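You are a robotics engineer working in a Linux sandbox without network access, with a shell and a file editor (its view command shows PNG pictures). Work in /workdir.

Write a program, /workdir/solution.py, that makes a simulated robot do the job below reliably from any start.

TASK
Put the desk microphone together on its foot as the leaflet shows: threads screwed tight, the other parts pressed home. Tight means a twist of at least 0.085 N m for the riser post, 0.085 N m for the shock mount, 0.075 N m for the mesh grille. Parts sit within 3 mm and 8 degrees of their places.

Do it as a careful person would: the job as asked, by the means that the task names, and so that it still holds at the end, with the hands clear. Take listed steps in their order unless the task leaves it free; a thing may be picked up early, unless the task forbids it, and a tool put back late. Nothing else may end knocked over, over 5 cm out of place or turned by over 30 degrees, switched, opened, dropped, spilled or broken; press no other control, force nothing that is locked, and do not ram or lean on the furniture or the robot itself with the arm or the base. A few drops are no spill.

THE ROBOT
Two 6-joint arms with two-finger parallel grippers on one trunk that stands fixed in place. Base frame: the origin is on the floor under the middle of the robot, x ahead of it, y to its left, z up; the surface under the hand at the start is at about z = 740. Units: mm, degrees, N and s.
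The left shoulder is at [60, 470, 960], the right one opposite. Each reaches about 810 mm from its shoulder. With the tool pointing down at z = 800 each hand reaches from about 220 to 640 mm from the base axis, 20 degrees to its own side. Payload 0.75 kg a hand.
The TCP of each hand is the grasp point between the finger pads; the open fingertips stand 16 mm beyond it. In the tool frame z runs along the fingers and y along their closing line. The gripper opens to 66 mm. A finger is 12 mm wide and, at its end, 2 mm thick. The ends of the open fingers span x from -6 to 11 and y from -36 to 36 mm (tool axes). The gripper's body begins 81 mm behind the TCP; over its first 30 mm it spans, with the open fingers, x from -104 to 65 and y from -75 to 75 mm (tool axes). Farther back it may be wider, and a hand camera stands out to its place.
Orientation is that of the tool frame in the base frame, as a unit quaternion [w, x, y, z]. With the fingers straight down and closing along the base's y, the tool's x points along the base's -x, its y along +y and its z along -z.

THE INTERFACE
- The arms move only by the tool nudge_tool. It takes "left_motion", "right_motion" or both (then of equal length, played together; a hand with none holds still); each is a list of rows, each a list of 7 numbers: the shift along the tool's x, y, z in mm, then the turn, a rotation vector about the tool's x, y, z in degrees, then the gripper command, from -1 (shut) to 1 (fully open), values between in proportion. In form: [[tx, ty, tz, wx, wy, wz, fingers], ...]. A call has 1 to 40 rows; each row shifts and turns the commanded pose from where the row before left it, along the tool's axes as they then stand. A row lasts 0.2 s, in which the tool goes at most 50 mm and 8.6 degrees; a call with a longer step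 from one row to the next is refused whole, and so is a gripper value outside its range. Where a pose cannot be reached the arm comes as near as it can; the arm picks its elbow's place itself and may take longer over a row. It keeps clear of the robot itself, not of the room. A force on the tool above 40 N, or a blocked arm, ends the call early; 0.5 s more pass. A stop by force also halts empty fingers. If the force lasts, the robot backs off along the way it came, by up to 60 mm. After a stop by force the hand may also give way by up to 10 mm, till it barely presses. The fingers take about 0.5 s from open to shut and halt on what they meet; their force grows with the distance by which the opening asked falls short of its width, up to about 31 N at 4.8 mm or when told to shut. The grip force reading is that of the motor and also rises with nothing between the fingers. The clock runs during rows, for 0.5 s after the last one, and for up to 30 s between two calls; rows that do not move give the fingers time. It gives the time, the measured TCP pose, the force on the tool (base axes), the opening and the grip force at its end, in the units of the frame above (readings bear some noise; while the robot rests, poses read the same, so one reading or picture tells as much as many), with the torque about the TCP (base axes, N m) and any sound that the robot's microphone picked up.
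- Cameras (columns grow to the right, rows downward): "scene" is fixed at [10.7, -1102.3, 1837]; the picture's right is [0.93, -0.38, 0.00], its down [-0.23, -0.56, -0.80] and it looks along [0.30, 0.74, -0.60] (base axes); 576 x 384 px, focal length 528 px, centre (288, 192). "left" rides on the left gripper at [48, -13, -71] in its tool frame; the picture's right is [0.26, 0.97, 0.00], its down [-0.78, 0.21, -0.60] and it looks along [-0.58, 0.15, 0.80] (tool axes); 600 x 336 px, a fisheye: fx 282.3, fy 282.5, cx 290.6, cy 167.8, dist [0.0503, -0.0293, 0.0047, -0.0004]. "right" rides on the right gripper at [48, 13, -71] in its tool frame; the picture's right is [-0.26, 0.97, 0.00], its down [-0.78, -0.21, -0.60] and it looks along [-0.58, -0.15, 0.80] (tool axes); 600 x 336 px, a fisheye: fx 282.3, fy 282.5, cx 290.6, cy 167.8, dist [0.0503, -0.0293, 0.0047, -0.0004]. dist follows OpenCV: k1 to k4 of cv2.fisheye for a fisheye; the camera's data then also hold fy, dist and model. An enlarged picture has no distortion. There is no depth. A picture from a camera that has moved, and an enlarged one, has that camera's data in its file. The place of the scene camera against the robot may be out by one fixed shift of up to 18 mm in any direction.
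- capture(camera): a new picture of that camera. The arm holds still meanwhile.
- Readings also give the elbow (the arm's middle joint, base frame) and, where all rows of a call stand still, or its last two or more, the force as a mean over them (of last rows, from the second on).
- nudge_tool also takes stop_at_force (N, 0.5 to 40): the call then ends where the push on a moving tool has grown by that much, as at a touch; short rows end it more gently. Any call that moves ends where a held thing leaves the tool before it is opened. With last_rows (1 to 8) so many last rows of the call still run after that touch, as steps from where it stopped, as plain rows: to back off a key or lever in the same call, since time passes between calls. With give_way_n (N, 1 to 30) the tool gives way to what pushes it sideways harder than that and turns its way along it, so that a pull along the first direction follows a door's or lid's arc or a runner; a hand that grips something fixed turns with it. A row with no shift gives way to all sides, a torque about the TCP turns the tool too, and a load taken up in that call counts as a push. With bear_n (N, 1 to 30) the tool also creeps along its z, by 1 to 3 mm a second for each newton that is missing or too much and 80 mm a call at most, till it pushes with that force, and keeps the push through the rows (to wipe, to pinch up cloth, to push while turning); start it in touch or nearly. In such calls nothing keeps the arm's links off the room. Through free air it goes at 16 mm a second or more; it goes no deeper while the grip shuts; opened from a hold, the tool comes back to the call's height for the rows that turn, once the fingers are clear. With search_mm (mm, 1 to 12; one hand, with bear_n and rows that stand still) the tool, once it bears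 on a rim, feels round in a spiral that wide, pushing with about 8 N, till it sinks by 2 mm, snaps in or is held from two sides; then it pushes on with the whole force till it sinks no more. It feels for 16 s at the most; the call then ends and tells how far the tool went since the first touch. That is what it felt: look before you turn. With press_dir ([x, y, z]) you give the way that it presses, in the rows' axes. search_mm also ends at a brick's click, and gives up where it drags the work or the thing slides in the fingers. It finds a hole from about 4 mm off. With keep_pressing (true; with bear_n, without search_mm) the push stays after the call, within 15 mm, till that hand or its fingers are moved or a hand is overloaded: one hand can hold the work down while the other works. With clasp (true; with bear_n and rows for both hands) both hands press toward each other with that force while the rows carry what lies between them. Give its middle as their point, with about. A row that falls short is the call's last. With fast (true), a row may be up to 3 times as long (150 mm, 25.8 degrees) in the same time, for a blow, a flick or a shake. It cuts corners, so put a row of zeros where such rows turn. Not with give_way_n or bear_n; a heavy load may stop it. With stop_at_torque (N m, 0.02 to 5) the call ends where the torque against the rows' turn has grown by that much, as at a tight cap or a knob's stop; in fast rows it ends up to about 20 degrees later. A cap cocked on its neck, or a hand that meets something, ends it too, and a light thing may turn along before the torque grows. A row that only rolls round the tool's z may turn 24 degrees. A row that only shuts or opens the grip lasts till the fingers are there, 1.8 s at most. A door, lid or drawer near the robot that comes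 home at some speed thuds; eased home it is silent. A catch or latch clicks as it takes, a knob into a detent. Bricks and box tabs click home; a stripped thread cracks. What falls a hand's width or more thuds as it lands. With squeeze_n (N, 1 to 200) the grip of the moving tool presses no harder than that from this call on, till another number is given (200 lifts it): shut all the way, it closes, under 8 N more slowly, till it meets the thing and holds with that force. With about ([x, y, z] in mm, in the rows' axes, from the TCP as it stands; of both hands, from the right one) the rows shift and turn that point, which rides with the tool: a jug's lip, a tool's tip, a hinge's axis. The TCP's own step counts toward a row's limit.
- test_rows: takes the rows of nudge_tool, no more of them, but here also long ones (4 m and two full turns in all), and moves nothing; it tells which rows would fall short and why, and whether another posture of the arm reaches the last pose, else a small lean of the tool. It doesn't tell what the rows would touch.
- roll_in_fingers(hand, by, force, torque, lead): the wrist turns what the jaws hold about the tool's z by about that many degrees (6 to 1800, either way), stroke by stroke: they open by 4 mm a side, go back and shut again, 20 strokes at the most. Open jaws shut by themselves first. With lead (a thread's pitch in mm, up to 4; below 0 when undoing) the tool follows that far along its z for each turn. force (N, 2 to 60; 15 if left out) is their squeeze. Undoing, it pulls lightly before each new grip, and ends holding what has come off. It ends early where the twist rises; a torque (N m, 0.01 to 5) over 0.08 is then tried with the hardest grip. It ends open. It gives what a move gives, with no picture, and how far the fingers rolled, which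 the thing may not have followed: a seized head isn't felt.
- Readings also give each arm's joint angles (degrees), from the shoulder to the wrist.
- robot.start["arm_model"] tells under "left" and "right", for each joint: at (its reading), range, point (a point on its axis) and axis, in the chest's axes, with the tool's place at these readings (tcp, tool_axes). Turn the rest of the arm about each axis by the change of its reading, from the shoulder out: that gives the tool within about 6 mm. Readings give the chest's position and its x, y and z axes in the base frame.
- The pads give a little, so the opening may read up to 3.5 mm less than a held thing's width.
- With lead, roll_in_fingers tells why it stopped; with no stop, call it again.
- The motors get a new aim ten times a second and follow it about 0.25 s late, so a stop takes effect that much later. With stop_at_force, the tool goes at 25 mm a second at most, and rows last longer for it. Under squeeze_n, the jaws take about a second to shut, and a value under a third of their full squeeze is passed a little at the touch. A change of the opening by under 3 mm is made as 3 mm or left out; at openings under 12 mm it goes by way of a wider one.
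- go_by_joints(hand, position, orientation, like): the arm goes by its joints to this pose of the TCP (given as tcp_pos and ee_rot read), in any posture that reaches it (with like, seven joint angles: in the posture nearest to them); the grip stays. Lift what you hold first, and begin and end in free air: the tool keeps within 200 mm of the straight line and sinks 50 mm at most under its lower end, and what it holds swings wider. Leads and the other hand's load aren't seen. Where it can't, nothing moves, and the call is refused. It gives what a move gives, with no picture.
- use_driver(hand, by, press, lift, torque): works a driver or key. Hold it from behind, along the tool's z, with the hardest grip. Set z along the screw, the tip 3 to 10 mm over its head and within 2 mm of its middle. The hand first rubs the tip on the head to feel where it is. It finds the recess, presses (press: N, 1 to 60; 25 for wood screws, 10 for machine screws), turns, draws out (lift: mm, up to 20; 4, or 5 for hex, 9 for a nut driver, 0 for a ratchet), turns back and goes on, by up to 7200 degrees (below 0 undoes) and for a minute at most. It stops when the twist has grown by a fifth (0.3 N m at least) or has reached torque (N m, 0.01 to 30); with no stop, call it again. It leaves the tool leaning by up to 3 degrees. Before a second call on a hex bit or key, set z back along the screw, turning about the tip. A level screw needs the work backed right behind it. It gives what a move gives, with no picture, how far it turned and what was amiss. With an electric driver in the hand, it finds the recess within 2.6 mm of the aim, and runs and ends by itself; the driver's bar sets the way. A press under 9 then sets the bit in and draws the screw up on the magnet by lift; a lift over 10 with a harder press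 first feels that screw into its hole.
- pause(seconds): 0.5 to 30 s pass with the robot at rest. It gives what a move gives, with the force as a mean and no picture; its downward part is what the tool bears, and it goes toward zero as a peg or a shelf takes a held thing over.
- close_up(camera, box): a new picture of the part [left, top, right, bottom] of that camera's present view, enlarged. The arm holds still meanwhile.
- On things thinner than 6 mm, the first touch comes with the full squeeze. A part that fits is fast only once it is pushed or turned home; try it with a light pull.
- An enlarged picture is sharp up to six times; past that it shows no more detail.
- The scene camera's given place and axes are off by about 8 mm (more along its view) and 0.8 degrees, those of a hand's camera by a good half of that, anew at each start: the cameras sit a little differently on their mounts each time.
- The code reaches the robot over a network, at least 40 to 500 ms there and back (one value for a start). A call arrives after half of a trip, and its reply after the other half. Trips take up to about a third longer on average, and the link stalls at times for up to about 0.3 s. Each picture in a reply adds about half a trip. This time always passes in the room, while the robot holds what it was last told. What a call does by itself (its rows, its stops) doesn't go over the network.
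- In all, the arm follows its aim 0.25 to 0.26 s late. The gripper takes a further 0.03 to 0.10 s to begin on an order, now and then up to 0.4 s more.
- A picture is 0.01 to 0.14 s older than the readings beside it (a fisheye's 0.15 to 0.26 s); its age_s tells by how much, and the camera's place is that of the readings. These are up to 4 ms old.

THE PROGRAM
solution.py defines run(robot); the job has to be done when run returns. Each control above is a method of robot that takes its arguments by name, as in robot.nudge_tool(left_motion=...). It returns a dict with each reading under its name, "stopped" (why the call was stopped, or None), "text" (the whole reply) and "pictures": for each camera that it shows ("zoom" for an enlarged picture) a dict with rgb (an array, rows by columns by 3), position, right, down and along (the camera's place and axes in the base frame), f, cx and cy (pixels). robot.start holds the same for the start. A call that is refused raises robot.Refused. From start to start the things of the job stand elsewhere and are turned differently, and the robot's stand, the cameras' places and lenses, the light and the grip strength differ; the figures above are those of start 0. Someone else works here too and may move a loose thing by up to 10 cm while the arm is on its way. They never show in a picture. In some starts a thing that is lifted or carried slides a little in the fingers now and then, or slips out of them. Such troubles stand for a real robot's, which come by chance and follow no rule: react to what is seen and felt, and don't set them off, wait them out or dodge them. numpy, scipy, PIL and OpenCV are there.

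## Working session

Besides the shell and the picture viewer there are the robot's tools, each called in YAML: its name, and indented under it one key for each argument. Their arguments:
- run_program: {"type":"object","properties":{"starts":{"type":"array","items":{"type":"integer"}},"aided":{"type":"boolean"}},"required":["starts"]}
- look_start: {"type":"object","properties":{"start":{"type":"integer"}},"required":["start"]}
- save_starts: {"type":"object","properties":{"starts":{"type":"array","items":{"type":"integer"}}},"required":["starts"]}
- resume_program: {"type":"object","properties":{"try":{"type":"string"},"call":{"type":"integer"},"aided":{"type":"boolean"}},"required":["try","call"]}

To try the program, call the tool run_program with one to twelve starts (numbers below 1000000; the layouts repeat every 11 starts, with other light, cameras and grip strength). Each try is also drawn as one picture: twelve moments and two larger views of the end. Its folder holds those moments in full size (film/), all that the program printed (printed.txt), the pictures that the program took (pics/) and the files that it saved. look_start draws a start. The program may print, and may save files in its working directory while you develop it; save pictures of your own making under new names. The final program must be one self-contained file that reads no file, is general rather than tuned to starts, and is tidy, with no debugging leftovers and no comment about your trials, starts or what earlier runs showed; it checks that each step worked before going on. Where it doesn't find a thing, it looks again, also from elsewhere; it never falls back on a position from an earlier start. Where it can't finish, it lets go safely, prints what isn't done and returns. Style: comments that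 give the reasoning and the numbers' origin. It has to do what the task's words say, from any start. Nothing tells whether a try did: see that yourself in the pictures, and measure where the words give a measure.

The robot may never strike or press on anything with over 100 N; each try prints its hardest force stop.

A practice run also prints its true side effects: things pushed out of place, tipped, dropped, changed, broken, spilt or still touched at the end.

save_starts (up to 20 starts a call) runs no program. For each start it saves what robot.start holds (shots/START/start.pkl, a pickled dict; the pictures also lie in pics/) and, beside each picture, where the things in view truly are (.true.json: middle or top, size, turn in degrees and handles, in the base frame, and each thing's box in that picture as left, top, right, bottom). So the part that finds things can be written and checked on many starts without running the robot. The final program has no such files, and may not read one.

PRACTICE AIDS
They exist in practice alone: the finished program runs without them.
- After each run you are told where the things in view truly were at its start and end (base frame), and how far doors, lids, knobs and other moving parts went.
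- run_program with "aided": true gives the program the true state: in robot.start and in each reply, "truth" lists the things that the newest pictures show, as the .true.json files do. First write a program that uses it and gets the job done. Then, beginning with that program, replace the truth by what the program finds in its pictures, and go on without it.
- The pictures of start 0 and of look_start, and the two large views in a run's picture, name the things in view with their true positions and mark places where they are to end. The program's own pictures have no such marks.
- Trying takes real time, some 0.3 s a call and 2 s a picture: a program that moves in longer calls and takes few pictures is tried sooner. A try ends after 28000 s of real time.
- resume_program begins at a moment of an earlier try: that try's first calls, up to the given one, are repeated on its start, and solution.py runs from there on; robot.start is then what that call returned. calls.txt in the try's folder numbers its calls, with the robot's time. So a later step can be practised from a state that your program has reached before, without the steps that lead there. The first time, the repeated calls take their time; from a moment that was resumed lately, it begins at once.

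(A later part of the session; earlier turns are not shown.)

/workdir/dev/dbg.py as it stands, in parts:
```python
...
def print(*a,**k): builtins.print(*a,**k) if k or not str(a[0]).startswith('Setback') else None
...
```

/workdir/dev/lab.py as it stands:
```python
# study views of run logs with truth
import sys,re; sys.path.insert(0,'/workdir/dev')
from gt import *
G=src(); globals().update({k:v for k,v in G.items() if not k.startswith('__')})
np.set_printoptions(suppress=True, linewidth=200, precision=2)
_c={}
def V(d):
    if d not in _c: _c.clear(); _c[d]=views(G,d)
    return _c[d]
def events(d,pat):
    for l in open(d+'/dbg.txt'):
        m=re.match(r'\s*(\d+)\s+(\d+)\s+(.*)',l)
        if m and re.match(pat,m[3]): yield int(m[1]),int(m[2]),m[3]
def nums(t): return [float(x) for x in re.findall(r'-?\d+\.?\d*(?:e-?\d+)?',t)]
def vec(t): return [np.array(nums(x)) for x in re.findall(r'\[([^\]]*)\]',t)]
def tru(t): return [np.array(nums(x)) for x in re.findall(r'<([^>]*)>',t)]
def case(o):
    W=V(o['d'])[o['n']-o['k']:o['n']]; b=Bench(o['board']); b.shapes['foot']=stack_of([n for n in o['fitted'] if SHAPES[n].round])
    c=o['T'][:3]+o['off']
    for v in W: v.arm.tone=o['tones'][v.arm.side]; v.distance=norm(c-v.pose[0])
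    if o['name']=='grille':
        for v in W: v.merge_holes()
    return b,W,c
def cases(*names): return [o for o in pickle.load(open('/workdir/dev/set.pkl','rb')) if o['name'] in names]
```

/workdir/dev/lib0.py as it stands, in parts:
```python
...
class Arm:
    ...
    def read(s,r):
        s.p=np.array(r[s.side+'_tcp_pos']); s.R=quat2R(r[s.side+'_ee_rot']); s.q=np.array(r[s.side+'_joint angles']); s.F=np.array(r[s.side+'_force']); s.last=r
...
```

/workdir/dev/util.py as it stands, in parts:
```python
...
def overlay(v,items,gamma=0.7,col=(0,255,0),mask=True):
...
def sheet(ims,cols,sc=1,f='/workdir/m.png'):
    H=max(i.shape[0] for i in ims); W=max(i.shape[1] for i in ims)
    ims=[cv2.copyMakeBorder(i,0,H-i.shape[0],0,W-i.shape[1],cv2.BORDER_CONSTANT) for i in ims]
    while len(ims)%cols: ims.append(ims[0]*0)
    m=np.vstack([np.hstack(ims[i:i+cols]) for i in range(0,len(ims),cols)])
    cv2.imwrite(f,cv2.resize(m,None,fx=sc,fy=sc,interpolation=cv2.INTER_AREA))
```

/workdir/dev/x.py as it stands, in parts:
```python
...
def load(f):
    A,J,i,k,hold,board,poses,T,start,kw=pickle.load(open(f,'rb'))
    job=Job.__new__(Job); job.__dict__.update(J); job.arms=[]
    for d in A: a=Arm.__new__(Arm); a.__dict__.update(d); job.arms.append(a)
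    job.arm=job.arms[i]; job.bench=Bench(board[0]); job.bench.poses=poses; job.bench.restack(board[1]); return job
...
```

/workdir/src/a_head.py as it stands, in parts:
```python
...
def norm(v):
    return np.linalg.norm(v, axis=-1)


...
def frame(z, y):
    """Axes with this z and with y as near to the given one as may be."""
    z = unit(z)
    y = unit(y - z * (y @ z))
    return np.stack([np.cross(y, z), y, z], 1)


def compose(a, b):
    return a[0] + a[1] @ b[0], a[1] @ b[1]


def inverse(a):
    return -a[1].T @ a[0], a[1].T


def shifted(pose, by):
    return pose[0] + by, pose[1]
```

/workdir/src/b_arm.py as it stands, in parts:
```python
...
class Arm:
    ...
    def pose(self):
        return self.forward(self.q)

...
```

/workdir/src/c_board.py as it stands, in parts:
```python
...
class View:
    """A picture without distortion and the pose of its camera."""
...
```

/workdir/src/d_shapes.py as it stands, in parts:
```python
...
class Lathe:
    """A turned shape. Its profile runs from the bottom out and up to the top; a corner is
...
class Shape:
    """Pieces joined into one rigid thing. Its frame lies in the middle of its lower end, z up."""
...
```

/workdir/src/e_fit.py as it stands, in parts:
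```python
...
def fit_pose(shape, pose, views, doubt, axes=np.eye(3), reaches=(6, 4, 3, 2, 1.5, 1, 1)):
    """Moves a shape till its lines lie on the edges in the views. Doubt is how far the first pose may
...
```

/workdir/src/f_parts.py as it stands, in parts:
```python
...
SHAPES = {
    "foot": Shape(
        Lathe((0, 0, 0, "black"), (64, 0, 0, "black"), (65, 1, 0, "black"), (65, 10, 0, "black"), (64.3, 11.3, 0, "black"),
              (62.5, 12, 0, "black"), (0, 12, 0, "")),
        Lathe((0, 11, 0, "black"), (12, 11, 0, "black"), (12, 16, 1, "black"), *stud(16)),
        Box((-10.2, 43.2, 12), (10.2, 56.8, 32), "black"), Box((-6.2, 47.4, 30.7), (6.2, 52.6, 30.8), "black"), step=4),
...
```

View /workdir/runs/026_start36/film.png

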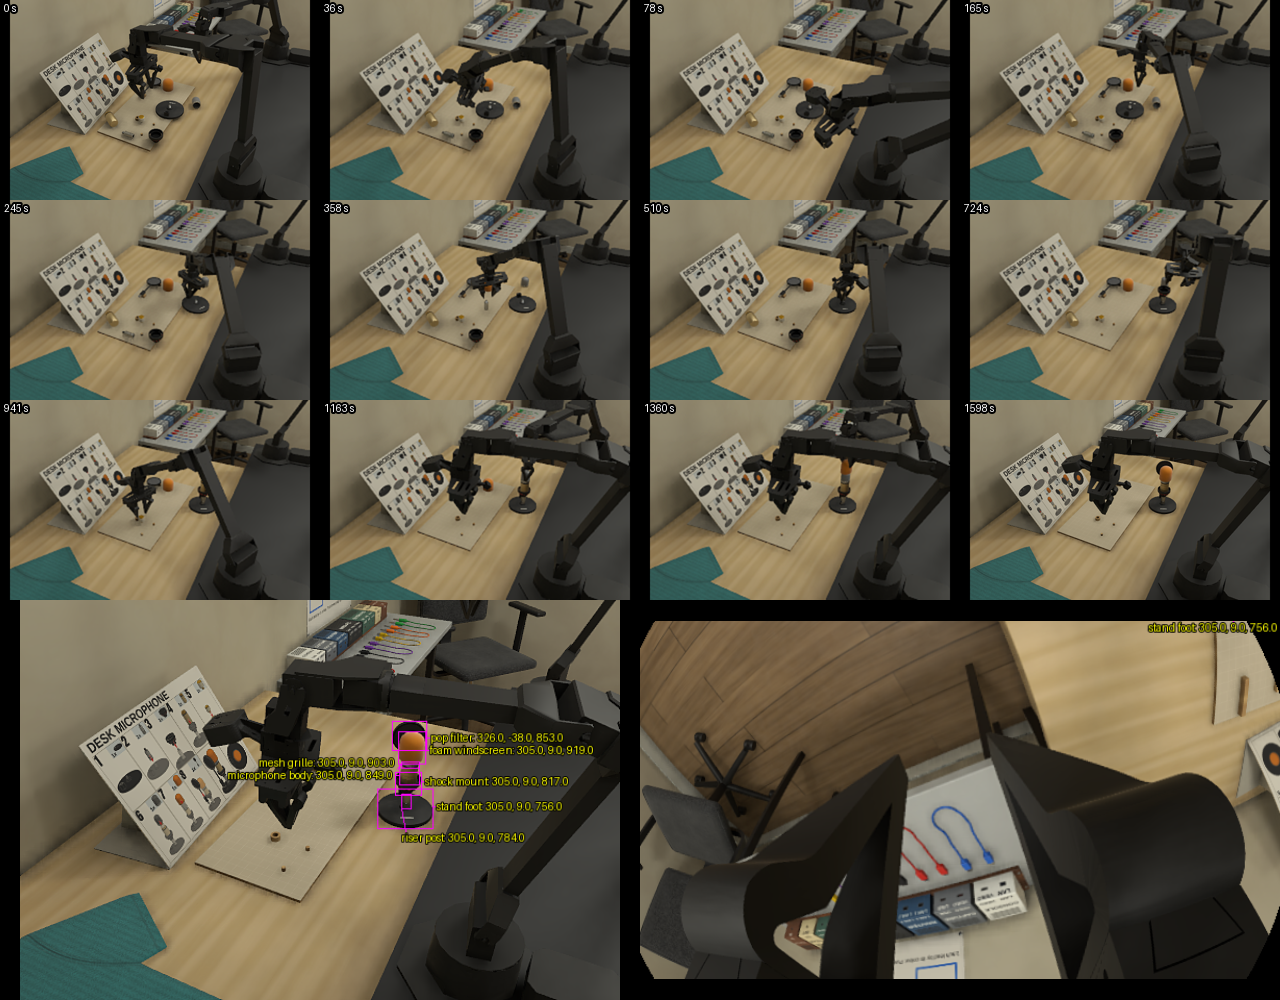

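```bash
cd /workdir; grep -E "TROUBLE|END" runs/026_*/dbg.txt | cut -c10-170; cp solution.py dev/sol_026.py
```

```text
start33/dbg.txt: 648 139 TROUBLE the foam is not where it was
start33/dbg.txt: 659 144 TROUBLE the foam is not where it was
start33/dbg.txt: 700 154 TROUBLE the foam is not home
start33/dbg.txt: 711 159 TROUBLE the foam is not where it was
start33/dbg.txt: 722 164 TROUBLE the foam is not where it was
start33/dbg.txt: 733 169 TROUBLE the foam is not where it was
start33/dbg.txt: 735 169 END robot 1636 s, real 2737 s, cpu 182 s
start34/dbg.txt: 505 111 TROUBLE the capsule is not to be seen on the microphone
start34/dbg.txt: 515 115 TROUBLE the capsule is not to be seen on the microphone
start34/dbg.txt: 535 124 TROUBLE there is no way to take the capsule
start34/dbg.txt: 551 129 TROUBLE the fingers shut to 35.0 mm on the capsule
start34/dbg.txt: 569 134 TROUBLE the fingers shut to 37.3 mm on the capsule
start34/dbg.txt: 587 139 TROUBLE the fingers shut to 38.3 mm on the capsule
start34/dbg.txt: 591 139 END robot 1332 s, real 2116 s, cpu 179 s
start35/dbg.txt: 131  41 TROUBLE the riser can't be brought to its place as it is held
start35/dbg.txt: 751 160 END robot 1596 s, real 2647 s, cpu 170 s
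start36/dbg.txt: 699 154 END robot 1598 s, real 2562 s, cpu 155 s
start37/dbg.txt: 106  36 TROUBLE the left arm was stopped: stopped in row 7 (left hand): the held thing left the tool; the commanded pose is now the measured one
start37/dbg.txt: 234  61 TROUBLE the mount is not where it was
start37/dbg.txt: 718 160 END robot 1598 s, real 2594 s, cpu 168 s
start38/dbg.txt: 734 156 END robot 1601 s, real 2720 s, cpu 167 s
start39/dbg.txt:  84  31 TROUBLE the foot is not where it was
start39/dbg.txt: 334  79 TROUBLE the left arm was stopped: stopped in row 6 (left hand): the force on the tool passed its limit at 40 N (the readings are from af
start39/dbg.txt: 591 135 TROUBLE the foam is not where it was
start39/dbg.txt: 653 151 TROUBLE there is no free way for the right arm
start39/dbg.txt: 700 164 END robot 1668 s, real 2718 s, cpu 180 s
start40/dbg.txt: 787 164 END robot 1585 s, real 2737 s, cpu 184 s
start41/dbg.txt: 344  77 TROUBLE the left arm was stopped: stopped in row 11 (left hand): the held thing left the tool; the commanded pose is now the measured on
start41/dbg.txt: 702 158 END robot 1688 s, real 2709 s, cpu 169 s
start42/dbg.txt: 534 109 TROUBLE the fingers shut to 24.6 mm on the grille
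start42/dbg.txt: 545 113 TROUBLE the grille is not to be seen on the microphone
start42/dbg.txt: 709 147 TROUBLE the foam is not to be seen on the microphone
start42/dbg.txt: 718 151 TROUBLE the foam is not to be seen on the microphone
start42/dbg.txt: 877 191 END robot 1872 s, real 3115 s, cpu 252 s
start43/dbg.txt: 449 104 TROUBLE the grille can't be brought to its place as it is held
start43/dbg.txt: 571 131 TROUBLE the grille is not where it was
start43/dbg.txt: 767 170 END robot 1700 s, real 2787 s, cpu 193 s
```

```bash
cd /workdir; grep -A48 "begin_foam" runs/026_start33/dbg.txt | cut -c1-230 | grep -v STATE | head -50
```

```text
 612 132 study foam 0.97 0.54 [ 476.03 -175.7   748.41] [-0.  0.  1.] 97 <473 -178 778 y180 t0>
 612 132 take foam right [35.45 44.5  75.12 -0.13 60.41 -1.51] 0.0 [ 0.  0. 32.]
 614 133   confirm foam 0.64 [-0.28 -0.1   0.21] [0. 0. 1.]
 617 133   at [ 0.12 -1.03 -0.64] [1.7 1.5 3.1]
 618 133   width 46.2
 627 136   confirm foot 0.53 [ 0.29 -0.76 -0.4 ] [0. 0. 1.]
 632 136   hover 44.58333333333334 [-0.13  0.47 -0.41] [63.09 40.32 46.53  0.23 93.58  2.27]
 638 136   hover 43 [ 0.08 -0.58  1.53] [63.34 39.79 48.15 -0.19 91.91  3.34]
 639 136   down [ 0.68  1.76 30.46] F [5.  7.4 8.4] Tz 0.02 w 39.8 <300 8 952 y-159 t2> <300 6 756 y26 t0>
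 645 138 check foam 0.21 [ 0.33  0.59 36.28] 1.7 foot [301.12   6.79 740.33] <335 222 767 y64 t90> <300 6 756 y26 t0>
 648 139   confirm foam 0.11 [ 0.47  1.71 -0.14] [-0.  0.  1.]
 648 139 TROUBLE the foam is not where it was
 653 141 study foot 1.04 0.58 [301.28   7.09 740.56] [-0. -0.  1.] -64 <300 6 756 y26 t0>
 657 143 check foam 0.33 [-0.28  1.51 36.88] 0.9 foot [301.07   7.59 740.16] <335 222 767 y64 t90> <300 6 756 y26 t0>
 659 144   confirm foam 0.13 [-0.22  0.3  -0.03] [ 0. -0.  1.]
 659 144 TROUBLE the foam is not where it was
 664 146 study foot 1.05 0.64 [301.09   7.32 740.16] [0. 0. 1.] -64 <300 6 756 y26 t0>
 668 148 check foam 0.24 [ 0.05 -0.65  6.54] 0.3 foot [301.11   7.27 740.26] <335 222 767 y64 t90> <300 6 756 y26 t0>
 670 149   confirm foam 0.2 [ 0.33 -0.17  0.02] [0.   0.01 1.  ]
 676 149   press 4 1.8 [ 0.33 -0.92  6.56] F [  6.11 -12.74   3.09] Tz 0.03 w 10.3 <335 222 767 y64 t90> <300 6 756 y26 t0>
 677 149   press 4 -1.8 [ 0.33 -0.92  6.56] F [  5.93 -12.11   2.73] Tz 0.00 w 10.3 <335 222 767 y64 t90> <300 6 756 y26 t0>
 678 149   press 4 -9.7 [ 0.33 -0.92  6.56] F [-1.84  2.34  2.07] Tz -0.02 w 10.3 <335 222 767 y64 t90> <300 6 756 y26 t0>
 684 151 check foam 0.25 [ 0.89 -0.69 35.83] 0.5 foot [300.94   7.63 740.26] <335 222 767 y64 t90> <300 6 756 y26 t0>
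 686 152   confirm foam 0.17 [-1.02 -0.31  0.15] [ 0. -0.  1.]
 688 152   press 4 30.1 [-0.12 -0.92 35.97] F [  8.24 -15.53   3.86] Tz 0.02 w 10.3 <335 222 767 y64 t90> <300 6 756 y26 t0>
 689 152   press 4 19.5 [-0.12 -0.92 35.97] F [  7.23 -13.94   3.31] Tz 0.02 w 10.3 <335 222 767 y64 t90> <300 6 756 y26 t0>
 690 152   press 4 8.2 [-0.12 -0.92 35.97] F [  7.06 -14.51   2.73] Tz 0.01 w 10.3 <335 222 767 y64 t90> <300 6 756 y26 t0>
 691 152   press 4 2.2 [-0.12 -0.92 35.97] F [  6.17 -12.57   2.82] Tz -0.03 w 10.3 <335 222 767 y64 t90> <300 6 756 y26 t0>
 692 152   press 4 0.2 [-0.12 -0.92 35.97] F [  6.21 -12.87   2.53] Tz -0.02 w 10.3 <335 222 767 y64 t90> <300 6 756 y26 t0>
 693 152   press 9 -5.8 [-0.12 -0.92 35.97] F [  6.05 -11.82   2.55] Tz 0.00 w 10.3 <335 222 767 y64 t90> <300 6 756 y26 t0>
 694 152   press 9 -10.7 [-0.12 -0.92 35.97] F [ 4.34 -7.22  0.83] Tz 0.01 w 10.3 <335 222 767 y64 t90> <300 6 756 y26 t0>
 700 154 check foam 0.25 [-0.08 -1.18 35.73] 0.1 foot [301.71   7.23 739.6 ] <335 222 767 y64 t90> <300 6 756 y26 t0>
 700 154 TROUBLE the foam is not home
 705 156 study foot 1.1 0.64 [301.64   7.1  739.47] [-0. -0.  1.] -62 <300 6 756 y26 t0>
 709 158 check foam 0.2 [ 0.38 -0.31 33.01] 0.3 foot [301.59   7.29 739.62] <335 222 767 y64 t90> <300 6 756 y26 t0>
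 711 159   confirm foam 0.12 [ 0.84 -0.15 -0.08] [ 0. -0.  1.]
 711 159 TROUBLE the foam is not where it was
 716 161 study foot 0.99 0.53 [301.15   7.39 739.89] [ 0. -0.  1.] -67 <300 6 756 y26 t0>
 720 163 check foam 0.32 [ 0.43  0.47 36.73] 0.4 foot [301.33   7.46 740.47] <335 222 767 y64 t90> <300 6 756 y26 t0>
 722 164   confirm foam 0.1 [ 0.15 -0.79  0.  ] [-0.  0.  1.]
 722 164 TROUBLE the foam is not where it was
 727 166 study foot 1.01 0.6 [301.23   7.36 740.12] [ 0. -0.  1.] -64 <300 6 756 y26 t0>
 731 168 check foam 0.2 [ 0.06 -0.48 32.93] 0.2 foot [301.57   6.94 739.78] <335 222 767 y64 t90> <300 6 756 y26 t0>
 733 169   confirm foam 0.13 [ 0.76 -1.08 -0.01] [0. 0. 1.]
 733 169 TROUBLE the foam is not where it was
 735 169 END robot 1636 s, real 2737 s, cpu 182 s
```

```bash
cd /workdir; grep -A70 "begin_capsule" runs/026_start34/dbg.txt | cut -c1-230 | grep -v STATE | head -70
```

```text
 447  99 study capsule 1.12 0.44 [ 566.51 -108.08  749.6 ] [-0.06 -0.05  1.  ] 90 <564 -105 763 y-12 t0>
 447  99 take capsule right [35.42 55.86 56.66  1.87 48.15 -5.85] 0.1 [ 0.  0. 20.]
 449 100   confirm capsule 0.73 [-0.92 -0.68 -0.02] [-0.05 -0.04  1.  ]
 452 100   at [-1.42  1.57  0.36] [-11.6  -9.1   2.6]
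 453 100   width 24.4
 456 101   in hand capsule [0.75, 0.6, 0.19, 0.71, 0.25, 0.45, 0.53, 0.75] [5.34 0.87 4.47] [-0.32 -0.   -0.95] was [4.19 0.   3.34] [-0.27 -0.   -0.96] 24.4
 461 101 put capsule [ 27.12  29.16 112.76 -32.17  31.52  83.53] [-0.24  0.29 -0.71] [-3.4 -1.4  7.4]
 467 103 study capsule 1.16 0.64 [ 454.84 -330.4   741.18] [-0.    0.02  1.  ] 121 <456 -326 755 y-83 t0>
 467 103 take capsule right [ 20.74  32.87 102.45  -1.57  44.86 -19.34] 0.1 [ 0.  0. 20.]
 469 104   confirm capsule 0.83 [-0.05  1.07 -0.08] [0.   0.01 1.  ]
 471 104   at [ 0.48 -1.3   1.37] [-2.8  0.2  3.3]
 472 104   width 24.8
 475 105   in hand capsule [0.81, 0.69, 0.19, 0.63, 0.34, 0.64, 0.78, 0.81] [4.33 0.31 2.14] [-0.03 -0.02 -1.  ] was [2.69 0.   1.87] [ 0. -0. -1.] 24.8
 482 108   confirm foot 0.6 [-1.74 -0.22 -1.13] [0. 0. 1.]
 492 108   hover 14 [ 0.18 -0.1   0.23] [63.41 39.85 57.86 -0.77 80.38  4.18]
 493 108   hover 13.0 [-0.03  0.14 -0.9 ] [63.46 39.85 57.84 -0.94 80.43  2.97]
 494 108   down [0.7  0.18 6.66] F [ 1.3  3.4 12.1] Tz -0.02 w 24.8 <302 8 900 y-63 t5> <302 7 756 y29 t0>
 495 109   in hand capsule [0.9, 0.42, 0.23, 0.62, 0.54, 0.7, 0.82, 0.9] [4.54 0.45 1.84] [-0.01 -0.03 -1.  ] was [4.33 0.31 2.14] [-0.03 -0.02 -1.  ] 24.8
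 495 109   sunk? [1.   1.68 7.22] F [ 1.3  3.4 12.1] Tz -0.02 w 24.8 <302 8 900 y-63 t5> <302 7 756 y29 t0>
 496 109   press 4 7.0 [0.   0.   7.22] F [ 0.82  2.31 18.37] Tz -0.02 w 24.8 <302 8 900 y-63 t5> <302 7 756 y29 t0>
 497 109   press 9 7.1 [0.   0.   7.22] F [-2.34 -6.79 14.57] Tz 0.04 w 24.8 <302 8 900 y-63 t5> <302 7 756 y29 t0>
 498 109   press 14 7.0 [0.   0.   7.22] F [-1.12 -2.94 22.49] Tz 0.02 w 24.8 <302 9 900 y-63 t5> <302 7 756 y29 t0>
 505 111 check capsule 0.18 [0.25 0.42 7.52] 0.5 foot [302.73   5.6  736.87] <426 197 753 y9 t91> <302 7 756 y29 t0>
 505 111 TROUBLE the capsule is not to be seen on the microphone
 511 113 study foot 1.01 0.61 [304.02   5.8  740.26] [-0.  0.  1.] -62 <302 7 756 y29 t0>
 515 115 check capsule 0.13 [ 0.15 -0.13  7.69] 1.3 foot [304.51   5.33 740.49] <426 197 753 y9 t91> <302 7 756 y29 t0>
 515 115 TROUBLE the capsule is not to be seen on the microphone
 520 117 study foot 1.16 0.54 [304.17   5.29 740.3 ] [ 0. -0.  1.] -61 <302 7 756 y29 t0>
 524 119 study capsule 0.11 0.09 [395.28  39.41 747.08] [-0.88 -0.34  0.34] 41 <426 197 753 y9 t91>
 530 122   searched capsule 160 0.31 [ 359.73 -155.4   755.06] <426 197 753 y9 t91>
 535 124 study capsule 0.84 0.5 [ 382.29 -165.87  729.79] [-0.44 -0.03  0.9 ] 137 <426 197 753 y9 t91>
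 535 124 TROUBLE there is no way to take the capsule
 541 126 study foot 1.15 0.67 [304.4    5.42 740.24] [-0.  0.  1.] -63 <302 7 756 y29 t0>
 546 128 study capsule 0.88 0.56 [ 365.08 -167.87  775.  ] [-0.33  0.12 -0.94] 31 <426 197 753 y9 t91>
 546 128 take capsule right [ 55.94  54.49  68.59 -21.43  90.52 125.57] 3.6 [ 0.  0. 20.]
 548 129   confirm capsule 0.55 [ 0.5  -1.63  0.23] [-0.33  0.12 -0.94]
 550 129   at [-0.78 -0.43  0.46] [ 7.3 12.7 -5.6]
 551 129   width 35.0
 551 129 TROUBLE the fingers shut to 35.0 mm on the capsule
 559 131 study foot 1.12 0.73 [304.59   5.54 739.83] [-0.  0.  1.] -61 <302 7 756 y29 t0>
 564 133 study capsule 0.63 0.6 [ 352.92 -186.93  745.99] [ 0.14 -0.01  0.99] -61 <426 197 753 y9 t91>
 564 133 take capsule right [41.27 33.1  99.25  6.8  53.5   8.03] 0.5 [ 0.  0. 20.]
 566 134   confirm capsule 0.55 [0.94 0.4  0.08] [ 0.14 -0.01  0.99]
 568 134   at [-0.55 -0.45 -0.12] [1.8 1.9 2.8]
 569 134   width 37.3
 569 134 TROUBLE the fingers shut to 37.3 mm on the capsule
 577 136 study foot 1.12 0.74 [304.3    5.59 739.94] [-0.  0.  1.] -61 <302 7 756 y29 t0>
 582 138 study capsule 0.56 0.55 [ 357.16 -173.4   753.84] [ 0.87 -0.5  -0.01] -115 <426 197 753 y9 t91>
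 582 138 take capsule right [30.17 46.15 85.67 28.35 70.47 45.99] 0.9 [ 0.  0. 20.]
 584 139   confirm capsule 0.34 [-0.43  0.25 -0.2 ] [ 0.87 -0.5  -0.01]
 586 139   at [-0.52 -0.19 -2.06] [2.5 1.  2.9]
 587 139   width 38.3
 587 139 TROUBLE the fingers shut to 38.3 mm on the capsule
 591 139 END robot 1332 s, real 2116 s, cpu 179 s
```

```bash
cd /workdir; grep -h -A14 "take foam" runs/026_start3[5-9]/dbg.txt runs/026_start4*/dbg.txt | grep -E "width|down|check foam|press|TROUBLE" | cut -c1-190 | head -70; grep -h "check " runs/026*/dbg.txt | awk '{a[$4]=a[$4]" "$5} END{for(k in a) print k, a[k]}'
```

```text
 623 132   width 43.7
 645 135   down [-1.75  1.97 37.07] F [4.  5.9 0.2] Tz -0.06 w 38.6 <298 9 956 y-47 t1> <300 8 756 y15 t0>
 651 137 check foam 0.35 [ 0.36  1.51 16.19] 3.0 foot [302.39   7.93 741.97] <301 16 934 y-46 t16> <300 8 756 y15 t0>
 657 138   press 4 14.2 [-0.34  3.47 16.45] F [  5.73 -12.17   4.18] Tz 0.04 w 9.0 <301 16 933 y-45 t16> <300 8 756 y15 t0>
 658 138   press 4 10.6 [-0.34  3.47 16.45] F [  6.72 -12.13  18.58] Tz -0.01 w 9.0 <302 15 930 y-46 t14> <300 8 756 y15 t0>
 659 138   press 4 9.1 [-0.34  3.47 16.45] F [ 2.49 -5.78 13.35] Tz -0.03 w 8.7 <301 14 928 y-46 t13> <300 8 756 y15 t0>
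 660 138   press 9 7.7 [-0.34  3.47 16.45] F [ 3.94 -9.42 16.94] Tz -0.03 w 8.7 <301 14 927 y-46 t12> <300 8 756 y15 t0>
 581 126   width 43.4
 598 129   width 43.9
 613 132   down [ 0.68  1.11 32.63] F [4.7 5.6 9.1] Tz -0.02 w 40.0 <305 10 952 y74 t1> <305 9 756 y24 t0>
 619 134 check foam 0.64 [-0.06 -0.24  1.08] 0.2 foot [301.03   8.4  740.63] <305 8 920 y76 t0> <305 9 756 y24 t0>
 627 135   press 4 1.9 [-0.84 -0.2   0.77] F [  6.97 -13.05   3.73] Tz 0.04 w 8.8 <305 8 920 y76 t0> <305 9 756 y24 t0>
 628 135   press 4 -0.4 [-0.84 -0.2   0.77] F [-2.19  4.21  5.56] Tz -0.07 w 8.8 <305 8 919 y76 t0> <305 9 756 y24 t0> heard: snap
 634 137 check foam 0.65 [-0.12 -0.05  0.47] 0.4 foot [301.27   8.75 738.23] <305 9 919 y76 t0> <305 9 756 y24 t0>
 592 132   width 46.8
 605 135   down [ 0.64  0.95 34.75] F [ 8.1 12.2  3.6] Tz 0.01 w 40.1 <305 6 953 y-71 t1> <305 5 756 y32 t0>
 611 137 check foam 0.33 [ 0.8   1.26 17.58] 1.7 foot [300.37   4.83 740.45] <308 11 933 y-69 t14> <305 5 756 y32 t0>
 618 138   press 4 15.3 [-0.74  2.08 17.58] F [  6.45 -12.24   3.66] Tz 0.02 w 10.3 <308 11 933 y-69 t14> <305 5 756 y32 t0>
 619 138   press 4 10.5 [-0.74  2.08 17.58] F [  7.72 -14.27   7.58] Tz 0.04 w 10.3 <308 11 932 y-69 t13> <305 5 756 y32 t0>
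 620 138   press 4 6.7 [-0.74  2.08 17.58] F [  5.38 -10.98  16.04] Tz 0.06 w 10.3 <308 9 928 y-70 t12> <305 5 756 y32 t0>
 621 138   press 4 4.7 [-0.74  2.08 17.58] F [  5.35 -14.53  16.92] Tz 0.01 w 10.1 <308 9 926 y-70 t10> <305 5 756 y32 t0>
 600 129   width 46.4
 622 132   down [ 0.31  0.64 34.7 ] F [ 8.2 16.7  5.4] Tz 0.01 w 40.7 <301 12 952 y180 t1> <301 12 756 y20 t0>
 628 134 check foam 0.32 [ 1.14  1.62 18.19] 0.6 foot [295.89   8.92 739.33] <305 17 935 y-175 t15> <301 12 756 y20 t0>
 634 135   press 4 16.1 [-1.5   2.46 18.21] F [  6.52 -13.92   4.39] Tz -0.01 w 8.6 <305 17 934 y-175 t15> <301 12 756 y20 t0>
 635 135   press 4 14.0 [-1.5   2.46 18.21] F [  6.62 -14.29   8.22] Tz -0.03 w 8.6 <305 17 932 y-175 t14> <301 12 756 y20 t0>
 636 135   press 9 11.4 [-1.5   2.46 18.21] F [-0.77  0.93 12.5 ] Tz -0.01 w 8.3 <305 16 930 y-174 t13> <301 12 756 y20 t0>
 637 135   press 9 8.8 [-1.5   2.46 18.21] F [  3.62 -10.69  19.78] Tz 0.03 w 8.3 <305 15 927 y-174 t12> <301 12 756 y20 t0>
 546 126   width 43.7
 563 129   down [ 1.03  0.99 32.57] F [-1.3  0.2  6.3] Tz -0.02 w 39.6 <310 -3 952 y-105 t1> <310 -2 756 y29 t0>
 569 131 check foam 0.24 [-0.19 -0.96 12.63] 0.6 foot [304.77  -1.42 739.21] <301 -16 938 y-106 t29> <310 -2 756 y29 t0>
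 576 132   press 4 17.2 [-1.98 -4.33 12.6 ] F [  6.74 -15.67  11.39] Tz -0.02 w 9.8 <301 -15 937 y-105 t29> <310 -2 756 y29 t0>
 577 132   press 9 16.3 [-1.98 -4.33 12.6 ] F [-3.29  5.47 13.37] Tz -0.02 w 9.6 <302 -15 936 y-105 t28> <310 -2 756 y29 t0>
 578 132   press 14 15.5 [-1.98 -4.33 12.6 ] F [ 0.19  1.46 19.32] Tz 0.00 w 9.6 <302 -15 935 y-105 t27> <310 -2 756 y29 t0>
 579 132   press 19 14.7 [-1.98 -4.33 12.6 ] F [ 0.47  4.75 22.16] Tz 0.09 w 9.1 <303 -14 935 y-106 t26> <310 -2 756 y29 t0>
 632 133   width 43.8
 649 136   width 46.1
 665 139   down [ 0.96  2.7  41.48] F [ 6.8 14.7  8.5] Tz 0.00 w 39.2 <300 7 952 y-74 t1> <300 5 756 y36 t0>
 671 141 check foam 0.29 [ 1.35  2.07 17.99] 2.3 foot [299.22   6.09 738.86] <302 12 935 y-75 t14> <300 5 756 y36 t0>
 683 142   press 4 14.9 [ 2.54  4.06 18.01] F [ 4.49 -7.76  9.29] Tz -0.00 w 8.9 <302 11 933 y-76 t13> <300 5 756 y36 t0>
 684 142   press 4 11.6 [ 2.54  4.06 18.01] F [  6.77 -12.8   16.5 ] Tz 0.04 w 8.8 <302 10 930 y-76 t12> <300 5 756 y36 t0>
 685 142   press 4 9.9 [ 2.54  4.06 18.01] F [ 4.57 -9.3  13.73] Tz 0.03 w 8.8 <302 9 928 y-77 t10> <300 5 756 y36 t0>
 686 142   press 9 7.7 [ 2.54  4.06 18.01] F [-2.16 -0.32  9.09] Tz 0.05 w 8.5 <301 9 925 y-78 t10> <300 5 756 y36 t0>
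 594 133   width 45.5
 611 136   down [ 0.38 -0.51 41.73] F [3.6 7.8 6.3] Tz -0.04 w 39.0 <300 12 952 y-166 t1> <300 12 756 y32 t0>
 617 138 check foam 0.35 [ 1.53  1.7  17.77] 1.2 foot [301.98  14.58 741.21] <304 18 935 y-165 t14> <300 12 756 y32 t0>
 623 139   press 4 15.9 [-0.32  1.09 17.86] F [  6.17 -12.08   3.37] Tz 0.02 w 10.4 <304 18 935 y-165 t14> <300 12 756 y32 t0>
 624 139   press 4 11.6 [-0.32  1.09 17.86] F [  6.86 -14.01   7.27] Tz 0.00 w 10.4 <304 18 933 y-165 t14> <300 12 756 y32 t0>
 625 139   press 4 9.0 [-0.32  1.09 17.86] F [ 3.29 -6.77 15.09] Tz -0.03 w 10.4 <304 16 930 y-164 t13> <300 12 756 y32 t0>
 626 139   press 4 7.1 [-0.32  1.09 17.86] F [  4.   -10.13  18.69] Tz -0.05 w 10.1 <304 16 928 y-164 t12> <300 12 756 y32 t0>
 680 142   width 44.0
 703 145   down [-0.27  0.4  32.54] F [3.  5.6 8.4] Tz 0.07 w 40.3 <302 -10 952 y134 t1> <303 -10 756 y37 t0>
 709 147 check foam 0.16 [-0.48  0.21 17.1 ] 0.4 foot [296.63  -7.87 738.88] <269 -156 766 y171 t90> <303 -10 756 y37 t0>
 709 147 TROUBLE the foam is not to be seen on the microphone
 718 151 check foam 0.2 [-0.36  2.   16.46] 2.1 foot [297.05  -8.66 738.44] <269 -156 766 y171 t90> <303 -10 756 y37 t0>
 718 151 TROUBLE the foam is not to be seen on the microphone
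 743 161   width 43.0
 761 164   width 44.5
 779 167   width 45.4
 795 170   down [ 1.13  0.6  31.75] F [3.5 7.  6.1] Tz -0.06 w 40.3 <303 -10 952 y-16 t3> <303 -10 756 y37 t0>
 801 172 check foam 0.53 [ 0.02 -0.04  0.61] 0.3 foot [296.66  -7.11 740.4 ] <303 -10 920 y-6 t0> <303 -10 756 y37 t0>
 807 173   press 4 2.0 [2.22 0.56 1.43] F [  6.76 -13.49   5.26] Tz 0.01 w 10.6 <304 -10 920 y-6 t1> <303 -10 756 y37 t0>
 808 173   press 4 0.4 [2.22 0.56 1.43] F [  5.27 -10.58  14.86] Tz 0.02 w 10.6 <303 -10 919 y-6 t0> <303 -10 756 y37 t0> heard: snap
 814 175 check foam 0.6 [-0.12 -0.25  0.06] 0.7 foot [298.86  -6.28 740.39] <303 -10 919 y-6 t0> <303 -10 756 y37 t0>
 656 145   width 43.2
 677 148   down [-0.89  1.05 35.13] F [ 8.4 15.7  4.7] Tz -0.01 w 40.3 <304 6 953 y-94 t1> <305 6 756 y29 t0>
 683 150 check foam 0.47 [-0.27 -0.05  0.96] 0.2 foot [304.79   6.26 739.56] <305 6 920 y-79 t0> <305 6 756 y29 t0>
 691 151   press 4 -0.5 [-2.11 -0.22  1.79] F [  6.81 -13.94   3.38] Tz 0.00 w 10.1 <305 6 920 y-79 t0> <305 6 756 y29 t0>
 692 151   press 4 -2.0 [-2.11 -0.22  1.79] F [ 4.18 -9.85 15.49] Tz -0.04 w 10.1 <305 6 919 y-79 t1> <305 6 756 y29 t0> heard: snap
 698 153 check foam 0.57 [-0.13  0.04 -0.44] 0.2 foot [303.22   6.53 739.18] <305 6 919 y-79 t0> <305 6 756 y29 t0>
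capsule  0.78 0.74 0.18 0.13 0.75 0.77 0.72 0.76 0.75 0.7 0.71 0.74 0.71 0.69 0.79 0.76 0.67 0.69
body  0.7 0.71 0.75 0.66 0.71 0.5 0.61 0.57 0.69 0.72 0.48
grille  0.55 0.54 0.61 0.52 0.53 0.57 0.49 0.51 0.18 0.4 0.52 0.51
riser  0.63 0.65 0.65 0.68 0.64 0.72 0.59 0.6 0.62 0.63 0.61
filter  0.47 0.48 0.43 0.43 0.51 0.43 0.49 0.49 0.51
foam  0.21 0.33 0.24 0.25 0.25 0.2 0.32 0.2 0.35 0.74 0.72 0.64 0.65 0.33 0.67 0.54 0.32 0.61 0.64 0.24 0.28 0.36 0.63 0.61 0.29 0.56 0.59 0.35 0.62 0.16 0.2 0.53 0.6 0.47 0.57
mount  0.74 0.78 0.74 0.78 0.75 0.79 0.73 0.66 0.79 0.75 0.68
```

```bash
cd /workdir; grep -B14 -A22 "shut to 24.6" runs/026_start42/dbg.txt | cut -c1-220 | grep -v STATE; echo; grep -B8 -A6 "no free way" runs/026_start39/dbg.txt | cut -c1-220;  echo; grep -B8 -A8 "passed its limit" runs/026_start39/dbg.txt | cut -c1-220
```

```text
 496 103 take grille right [ 41.67  29.7  108.18   3.17  42.54  59.61] 0.2 [ 0.  0. 25.]
 498 104   confirm grille 0.15 [ 0.95  0.67 -1.06] [ 0.02 -0.02  1.  ]
 502 104   at [-0.14  1.9   1.59] [2.8 1.6 3.4]
 503 104   width 37.8
 506 105   in hand grille [0.39, 0.23, 0.1, 0.33, 0.24, 0.34, 0.36, 0.52] [-4.79 -0.2   4.4 ] [ 0.43 -0.   -0.9 ] was [3.21 0.   1.17] [ 0.01 -0.   -1.  ] 37.8
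 511 107   confirm foot 0.24 [-1.65 -0.56  0.02] [-0.  0.  1.]
 514 107   hover 33.19999999999999 [-0.27 -0.14 -0.63] [ 70.77  46.59  43.67 -22.55 102.54 -61.57]
 523 107   hover 12 [-1.51 -0.14  1.32] [ 70.43  46.96  47.26 -21.76  98.71 -60.17]
 524 107   down [1.01 0.68 6.71] F [ 5.5 15.7  5.4] Tz -0.06 w 38.2 <320 -27 915 y78 t44> <304 -10 756 y37 t0>
 525 108   in hand grille [0.1, 0.14, 0.04, 0.06, 0.04, 0.12, 0.09, 0.5] [-5.23 -0.29 17.39] [ 0.62  0.01 -0.79] was [-4.79 -0.2   4.4 ] [ 0.43 -0.   -0.9 ] 38.2
 525 108   sunk? [ 0.7   0.15 -4.45] F [ 5.5 15.7  5.4] Tz -0.06 w 38.2 <320 -27 915 y78 t44> <304 -10 756 y37 t0>
 531 109   confirm grille 0.2 [-1.07  0.25 -0.13] [-0.    0.01  1.  ]
 534 109   width 24.6
 534 109 TROUBLE the fingers shut to 24.6 mm on the grille
 541 111 study foot 1.06 0.45 [297.31  -8.58 739.22] [-0.    0.01  1.  ] -54 <304 -10 756 y37 t0>
 545 113 check grille 0.18 [-0.45  0.02  3.84] 1.0 foot [297.7   -7.62 738.02] <360 -158 760 y-128 t90> <304 -10 756 y37 t0>
 545 113 TROUBLE the grille is not to be seen on the microphone
 550 115 study foot 1.06 0.4 [297.78  -7.3  738.03] [0. 0. 1.] -53 <304 -10 756 y37 t0>
 554 117 study grille 0.73 0.14 [367.79 -15.06 767.84] [-0.98 -0.2   0.07] 64 <360 -158 760 y-128 t90>
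 560 120   searched grille 160 0.79 [ 355.98 -157.24  760.71] <360 -158 760 y-128 t90>
 564 122 study grille 1.15 0.44 [ 374.52 -171.46  758.18] [-0.78  0.63  0.01] -124 <360 -158 760 y-128 t90>
 564 122 take grille right [ 59.43  39.14  97.05 -32.99  55.7  -60.84] 1.0 [ 0.  0. 25.]
 566 123   confirm grille 0.23 [-0.41 -0.62 -0.78] [-0.78  0.63  0.01]
 571 123   at [1.18 1.62 0.33] [0.4 3.4 3.2]
 572 123   width 38.0
 575 124   in hand grille [0.52, 0.18, 0.25, 0.39, 0.33, 0.32, 0.48, 0.52] [ 2.31 -0.41  4.41] [-0.86 -0.01 -0.51] was [3.01 0.   3.08] [-0.88  0.   -0.47] 37.9
 581 124 put grille [  17.32   46.7   100.6    55.33   75.97 -149.64] [ 0.24 -0.11 -0.93] [-5.5 -1.9  8. ]
 587 126 study grille 1.08 0.25 [ 347.86 -212.73  740.47] [ 0.03 -0.01  1.  ] 91 <355 -215 766 y-121 t0>
 587 126 take grille right [ 40.45  28.39 110.84   2.39  41.65  57.96] 0.1 [ 0.  0. 25.]
 589 127   confirm grille 0.18 [ 0.98  0.88 -1.09] [ 0.02 -0.01  1.  ]
 591 127   at [-0.7  -1.84 -0.72] [2.  0.8 3.4]
 592 127   width 37.9
 595 128   in hand grille [0.46, 0.3, 0.11, 0.33, 0.24, 0.39, 0.22, 0.46] [2.79 0.03 3.55] [ 0. -0. -1.] was [2.18 0.   3.97] [ 0.01  0.   -1.  ] 37.9
 602 131   confirm foot 0.61 [-1.04  0.17  0.43] [0. 0. 1.]

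 635 147 STATE begin_filter 635
 639 149 study filter 1.1 0.57 [649.18 -72.95 763.22] [-0.01 -1.    0.01] 122 <650 -176 765 y-1 t90>
 639 149 take filter right [ 20.08  67.97  36.82  28.15  58.06 -83.68] 2.8 [  0.   0. 100.]
 641 150   confirm filter 0.75 [-0.69  0.55 -0.36] [-0.01 -1.    0.01]
 643 150   at [-0.17  0.47 -0.19] [-20.1  -6.6   3.9]
 644 150   width 5.8
 647 151   in hand filter [0.78, 0.31, 0.5, 0.59, 0.55, 0.46, 0.45, 0.78] [2.87 0.02 6.32] [ 0.85 -0.   -0.53] was [2.94 0.   4.17] [ 0.87 -0.   -0.5 ] 5.8
 651 151 put filter [ 64.06  39.47  99.77 -36.83  59.26 115.48] [ 0.73 -0.68  1.48] [-4.8 -6.3  4.7]
 653 151 TROUBLE there is no free way for the right arm
 659 153 study foot 1.07 0.65 [304.75  -1.05 740.03] [-0.  0.  1.] -60 <310 -3 756 y29 t0>
 659 153 STATE begin_filter 659
 663 155 study filter 1.24 0.61 [ 411.85 -209.1   746.75] [-0.87  0.49 -0.01] 147 <329 -163 746 y-120 t91>
 663 155 take filter right [ 53.73  34.52 107.39 -38.55  41.65 -67.2 ] 0.6 [ 0.  0. 38.]
 665 156   confirm filter 0.76 [-0.26 -0.3   0.64] [-0.87  0.49 -0.02]
 668 156   at [0.85 2.34 0.68] [-5.1 -6.   3.5]

 315  74   twist 0.481 <308 -2 817 y119 t0>
 322  76 check mount 0.73 [0.   0.3  0.13] 0.3 foot [303.44   0.4  739.91] <308 -2 817 y119 t0> <308 -2 756 y30 t0>
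 322  76 STATE begin_body 322
 326  78 study body 1.05 0.75 [658.23 -16.58 766.67] [-0.56  0.83  0.01] -143 <643 7 767 y-147 t90>
 326  78 take body left [ 34.99  68.57  42.    28.19  25.31 -44.72] 2.1 [ 0.  0. 45.]
 328  79   confirm body 0.77 [ 0.06 -0.27 -0.27] [-0.55  0.83  0.  ]
 331  79   at [0.32 0.36 0.21] [-17.1  11.2   4.9]
 332  79   width 37.2
 334  79 TROUBLE the left arm was stopped: stopped in row 6 (left hand): the force on the tool passed its limit at 40 N (the readings are from after the stop); the commanded pose is now the measured one
 337  80   in hand body [0.9, 0.55, 0.39, 0.47, 0.54, 0.54, 0.49, 0.9] [ 3.84 -0.06  8.34] [ 0.67 -0.01 -0.74] was [3.7  0.   7.64] [ 0.67  0.   -0.74] 37.2
 339  81   in hand body [0.88, 0.47, 0.3, 0.45, 0.46, 0.64, 0.43, 0.88] [ 3.84 -0.01  8.33] [ 0.67 -0.01 -0.74] was [ 3.84 -0.06  8.34] [ 0.67 -0.01 -0.74] 37.2
 343  81 put body [ 18.14  56.26  61.01  12.87 102.17  16.45] [-1.52  1.53 -0.88] [-9.7  3.7  3.7]
 349  83 study foot 1.11 0.47 [304.38  -0.38 738.67] [-0.  0.  1.] -59 <308 -2 756 y30 t0>
 349  83 STATE begin_body 349
 353  85 study body 1.2 0.55 [444.01 297.67 739.52] [-0. -0.  1.] 80 <450 295 775 y-5 t0>
 353  85 take body left [ 24.44  30.01 102.06  -0.43  47.87  25.1 ] 0.1 [ 0.  0. 45.]
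 355  86   confirm body 0.75 [-0.77  0.27  0.06] [-0. -0.  1.]
```

```bash
cd /workdir; cat > dev/g3.py <<'E'
exec(open('/workdir/dev/lab.py').read())
C=[]
for d in sorted(glob.glob('runs/02[56]_*')):
    ev=list(events(d,'(study|take|confirm) grille'))
    if not ev: continue
    W=V(d)
    for a,b,c in zip(ev,ev[1:],ev[2:]):
        if a[2].startswith('study') and b[2].startswith('take') and c[2].startswith('confirm') and float(c[2].split()[2])>0.12:
            p,z=vec(a[2])[:2]; dp=vec(c[2])[0]; v=W[c[1]-1]; v.distance=norm(p+25*z-v.pose[0]); v.arm=None
            ws=[W[a[1]-2],W[a[1]-1]]
            for w in ws: w.distance=norm(p+25*z-w.pose[0]); w.arm=None
            C.append((d,(p+dp,frame(z,[0.3,0.8,0.5])),[dict(w.__dict__) for w in [v]+ws]))
pickle.dump(C,open('/tmp/grille.pkl','wb')); print(len(C),sum(c[1][1][2,2]>0.9 for c in C))
E
python3 dev/g3.py; ls -la /tmp/grille.pkl
cat > dev/g4.py <<'E'
exec(open('/workdir/dev/lab.py').read())
C=pickle.load(open('/tmp/grille.pkl','rb'))
def mk(D):
    v=View.__new__(View); v.__dict__.update(D); return v
def merge(v,k,blur,op=cv2.MORPH_OPEN):
    size=int(k*v.f/v.distance)*2+1; v.blur=(None,None)
    v.plain=cv2.morphologyEx(cv2.GaussianBlur(v.rgb,(blur,blur),0),op,cv2.getStructuringElement(cv2.MORPH_ELLIPSE,(size,size)))
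def shape(dr=0,s0=1,s10=1,dz=0):
    return Shape(Lathe((0,45,0,"black"),(17,35,0,"black"),(17,0,1,"steel"),(20,0,s0,"steel"),(19.8+dr,10,s10,"steel"),(19.7+dr,36+dz,0,"steel"),(18.4+dr,41.8+dz,0,"steel"),(14.3+dr*.7,47.6+dz+dr*.7,0,"steel"),(7.4,50.7+dz+dr,0,"steel"),(0,52+dz+dr,0,"")))
def test(tag,sh,k=1.3,blur=3,op=cv2.MORPH_OPEN):
    o={0:[],1:[]}; bad=[]
    for d,P,Ds in C:
        v=mk(Ds[0]); merge(v,k,blur,op)
        o[int(P[1][2,2]>0.9)].append(fit_pose(sh,P,[v],(4,4,1.5,1,1,3))[1])
        bad.append(fit_pose(sh,shifted(P,v.pose[1][:,0]*18),[v],(4,4,1.5,1,1,3))[1])
    print(tag,'lying %.2f %.2f'%(np.mean(o[0]),np.min(o[0])),'standing %.2f %.2f'%(np.mean(o[1]),np.min(o[1])),'bad %.2f %.2f'%(np.mean(bad),np.max(bad)),flush=True)
if __name__=='__main__':
    S=shape(); test('base',S)
    for dr in (-0.4,-0.8,0.4): test('dr%.1f'%dr,shape(dr))
    test('s0',shape(s0=0)); test('s10',shape(s10=0)); test('s0 s10',shape(s0=0,s10=0))
    for k in (0.9,1.8): test('k%.1f'%k,S,k)
    test('blur1',S,blur=1); test('close',S,op=cv2.MORPH_CLOSE); test('none',S,k=0)
E
python3 dev/g4.py
```

```text
53 26
-rw-r--r-- 1 agent agent 229091201 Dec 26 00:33 /tmp/grille.pkl
base lying 0.31 0.19 standing 0.23 0.18 bad 0.07 0.25
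dr-0.4 lying 0.37 0.27 standing 0.25 0.20 bad 0.06 0.26
dr-0.8 lying 0.39 0.26 standing 0.23 0.17 bad 0.06 0.25
dr0.4 lying 0.29 0.17 standing 0.21 0.16 bad 0.06 0.25
s0 lying 0.32 0.19 standing 0.23 0.18 bad 0.07 0.23
s10 lying 0.32 0.19 standing 0.25 0.18 bad 0.09 0.27
s0 s10 lying 0.32 0.19 standing 0.25 0.18 bad 0.09 0.25
k0.9 lying 0.34 0.23 standing 0.25 0.19 bad 0.13 0.26
k1.8 lying 0.31 0.19 standing 0.20 0.14 bad 0.07 0.24
blur1 lying 0.39 0.21 standing 0.25 0.17 bad 0.08 0.27
close lying 0.28 0.14 standing 0.26 0.17 bad 0.02 0.19
none lying 0.42 0.29 standing 0.35 0.26 bad 0.19 0.30
```

```bash
cd /workdir; cat > dev/g5.py <<'E'
exec(open('/workdir/dev/g4.py').read().split("if __name__")[0])
def test(tag,sh,k=1.3,blur=3,reaches=(6,4,3,2,1.5,1,1),op=cv2.MORPH_OPEN):
    o={0:[],1:[]}; bad=[]; dv=[]
    for d,P,Ds in C:
        v=mk(Ds[0]); merge(v,k,blur,op)
        p,s=fit_pose(sh,P,[v],(4,4,1.5,1,1,3),reaches=reaches); o[int(P[1][2,2]>0.9)].append(s); dv.append(norm(p[0]-P[0]))
        for w in (v.pose[1][:,0]*22,-v.pose[1][:,1]*25): bad.append(fit_pose(sh,shifted(P,w),[v],(4,4,1.5,1,1,3),reaches=reaches)[1])
    print(tag,'lying %.2f %.2f'%(np.mean(o[0]),np.min(o[0])),'standing %.2f %.2f'%(np.mean(o[1]),np.min(o[1])),'bad %.2f %.2f %.2f'%(np.mean(bad),np.percentile(bad,90),np.max(bad)),'dev %.2f'%np.mean(dv),flush=True)
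S=shape(-0.4)
for blur in (1,3):
  for r in ((6,4,3,2,1.5,1,1),(6,4,3,2,2),(6,4,3,3)): test(f'{blur} {r}',S,blur=blur,reaches=r)
E
python3 dev/g5.py
```

```text
1 (6, 4, 3, 2, 1.5, 1, 1) lying 0.43 0.31 standing 0.30 0.21 bad 0.06 0.11 0.29 dev 0.90
1 (6, 4, 3, 2, 2) lying 0.60 0.49 standing 0.43 0.35 bad 0.10 0.17 0.35 dev 1.00
1 (6, 4, 3, 3) lying 0.68 0.59 standing 0.50 0.43 bad 0.13 0.21 0.37 dev 1.03
3 (6, 4, 3, 2, 1.5, 1, 1) lying 0.37 0.27 standing 0.25 0.20 bad 0.06 0.09 0.27 dev 0.83
3 (6, 4, 3, 2, 2) lying 0.54 0.42 standing 0.38 0.34 bad 0.09 0.15 0.33 dev 0.96
3 (6, 4, 3, 3) lying 0.62 0.50 standing 0.46 0.41 bad 0.12 0.19 0.36 dev 1.02
```

```bash
cd /workdir; cat > dev/g6.py <<'E'
exec(open('/workdir/dev/g4.py').read().split("if __name__")[0])
H=[]
for d in sorted(glob.glob('runs/02[56]_*')):
    ev=list(events(d,'in hand grille'))
    if not ev: continue
    W=V(d)
    for c,n,t in ev:
        v=W[n-1]; vs=vec(t); mount=v.arm.mount; tool=compose(v.pose,inverse(mount)); v.arm=None
        v.distance=norm(tool[0]+tool[1]@(vs[3]-0.3*25*vs[4])-v.pose[0])
        H.append((d,n,tool,vs[1:5],dict(v.__dict__)))
pickle.dump(H,open('/tmp/gh.pkl','wb')); print(len(H))
ims=[]
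for d,n,tool,vs,D in H:
    if abs(vs[3][2])>0.85 and (d[-2:] in ('42','43','32','23')) and len(ims)<18:
        v=mk(D); merge(v,1.3,1); R=frame(vs[1],Y); P=compose(tool,(vs[0]-25*R[:,2],R))
        a=cv2.resize(overlay(v,[(SHAPES['grille'],P)],gamma=0.8),(300,300),interpolation=cv2.INTER_AREA); cv2.putText(a,d[-2:]+' %d'%n,(5,15),0,0.5,(0,0,255))
        ims+=[a,cv2.resize(np.ascontiguousarray(v.plain[...,::-1]),(300,300),interpolation=cv2.INTER_AREA)]
sheet(ims,6)
E
python3 dev/g6.py
```

```text
91
```

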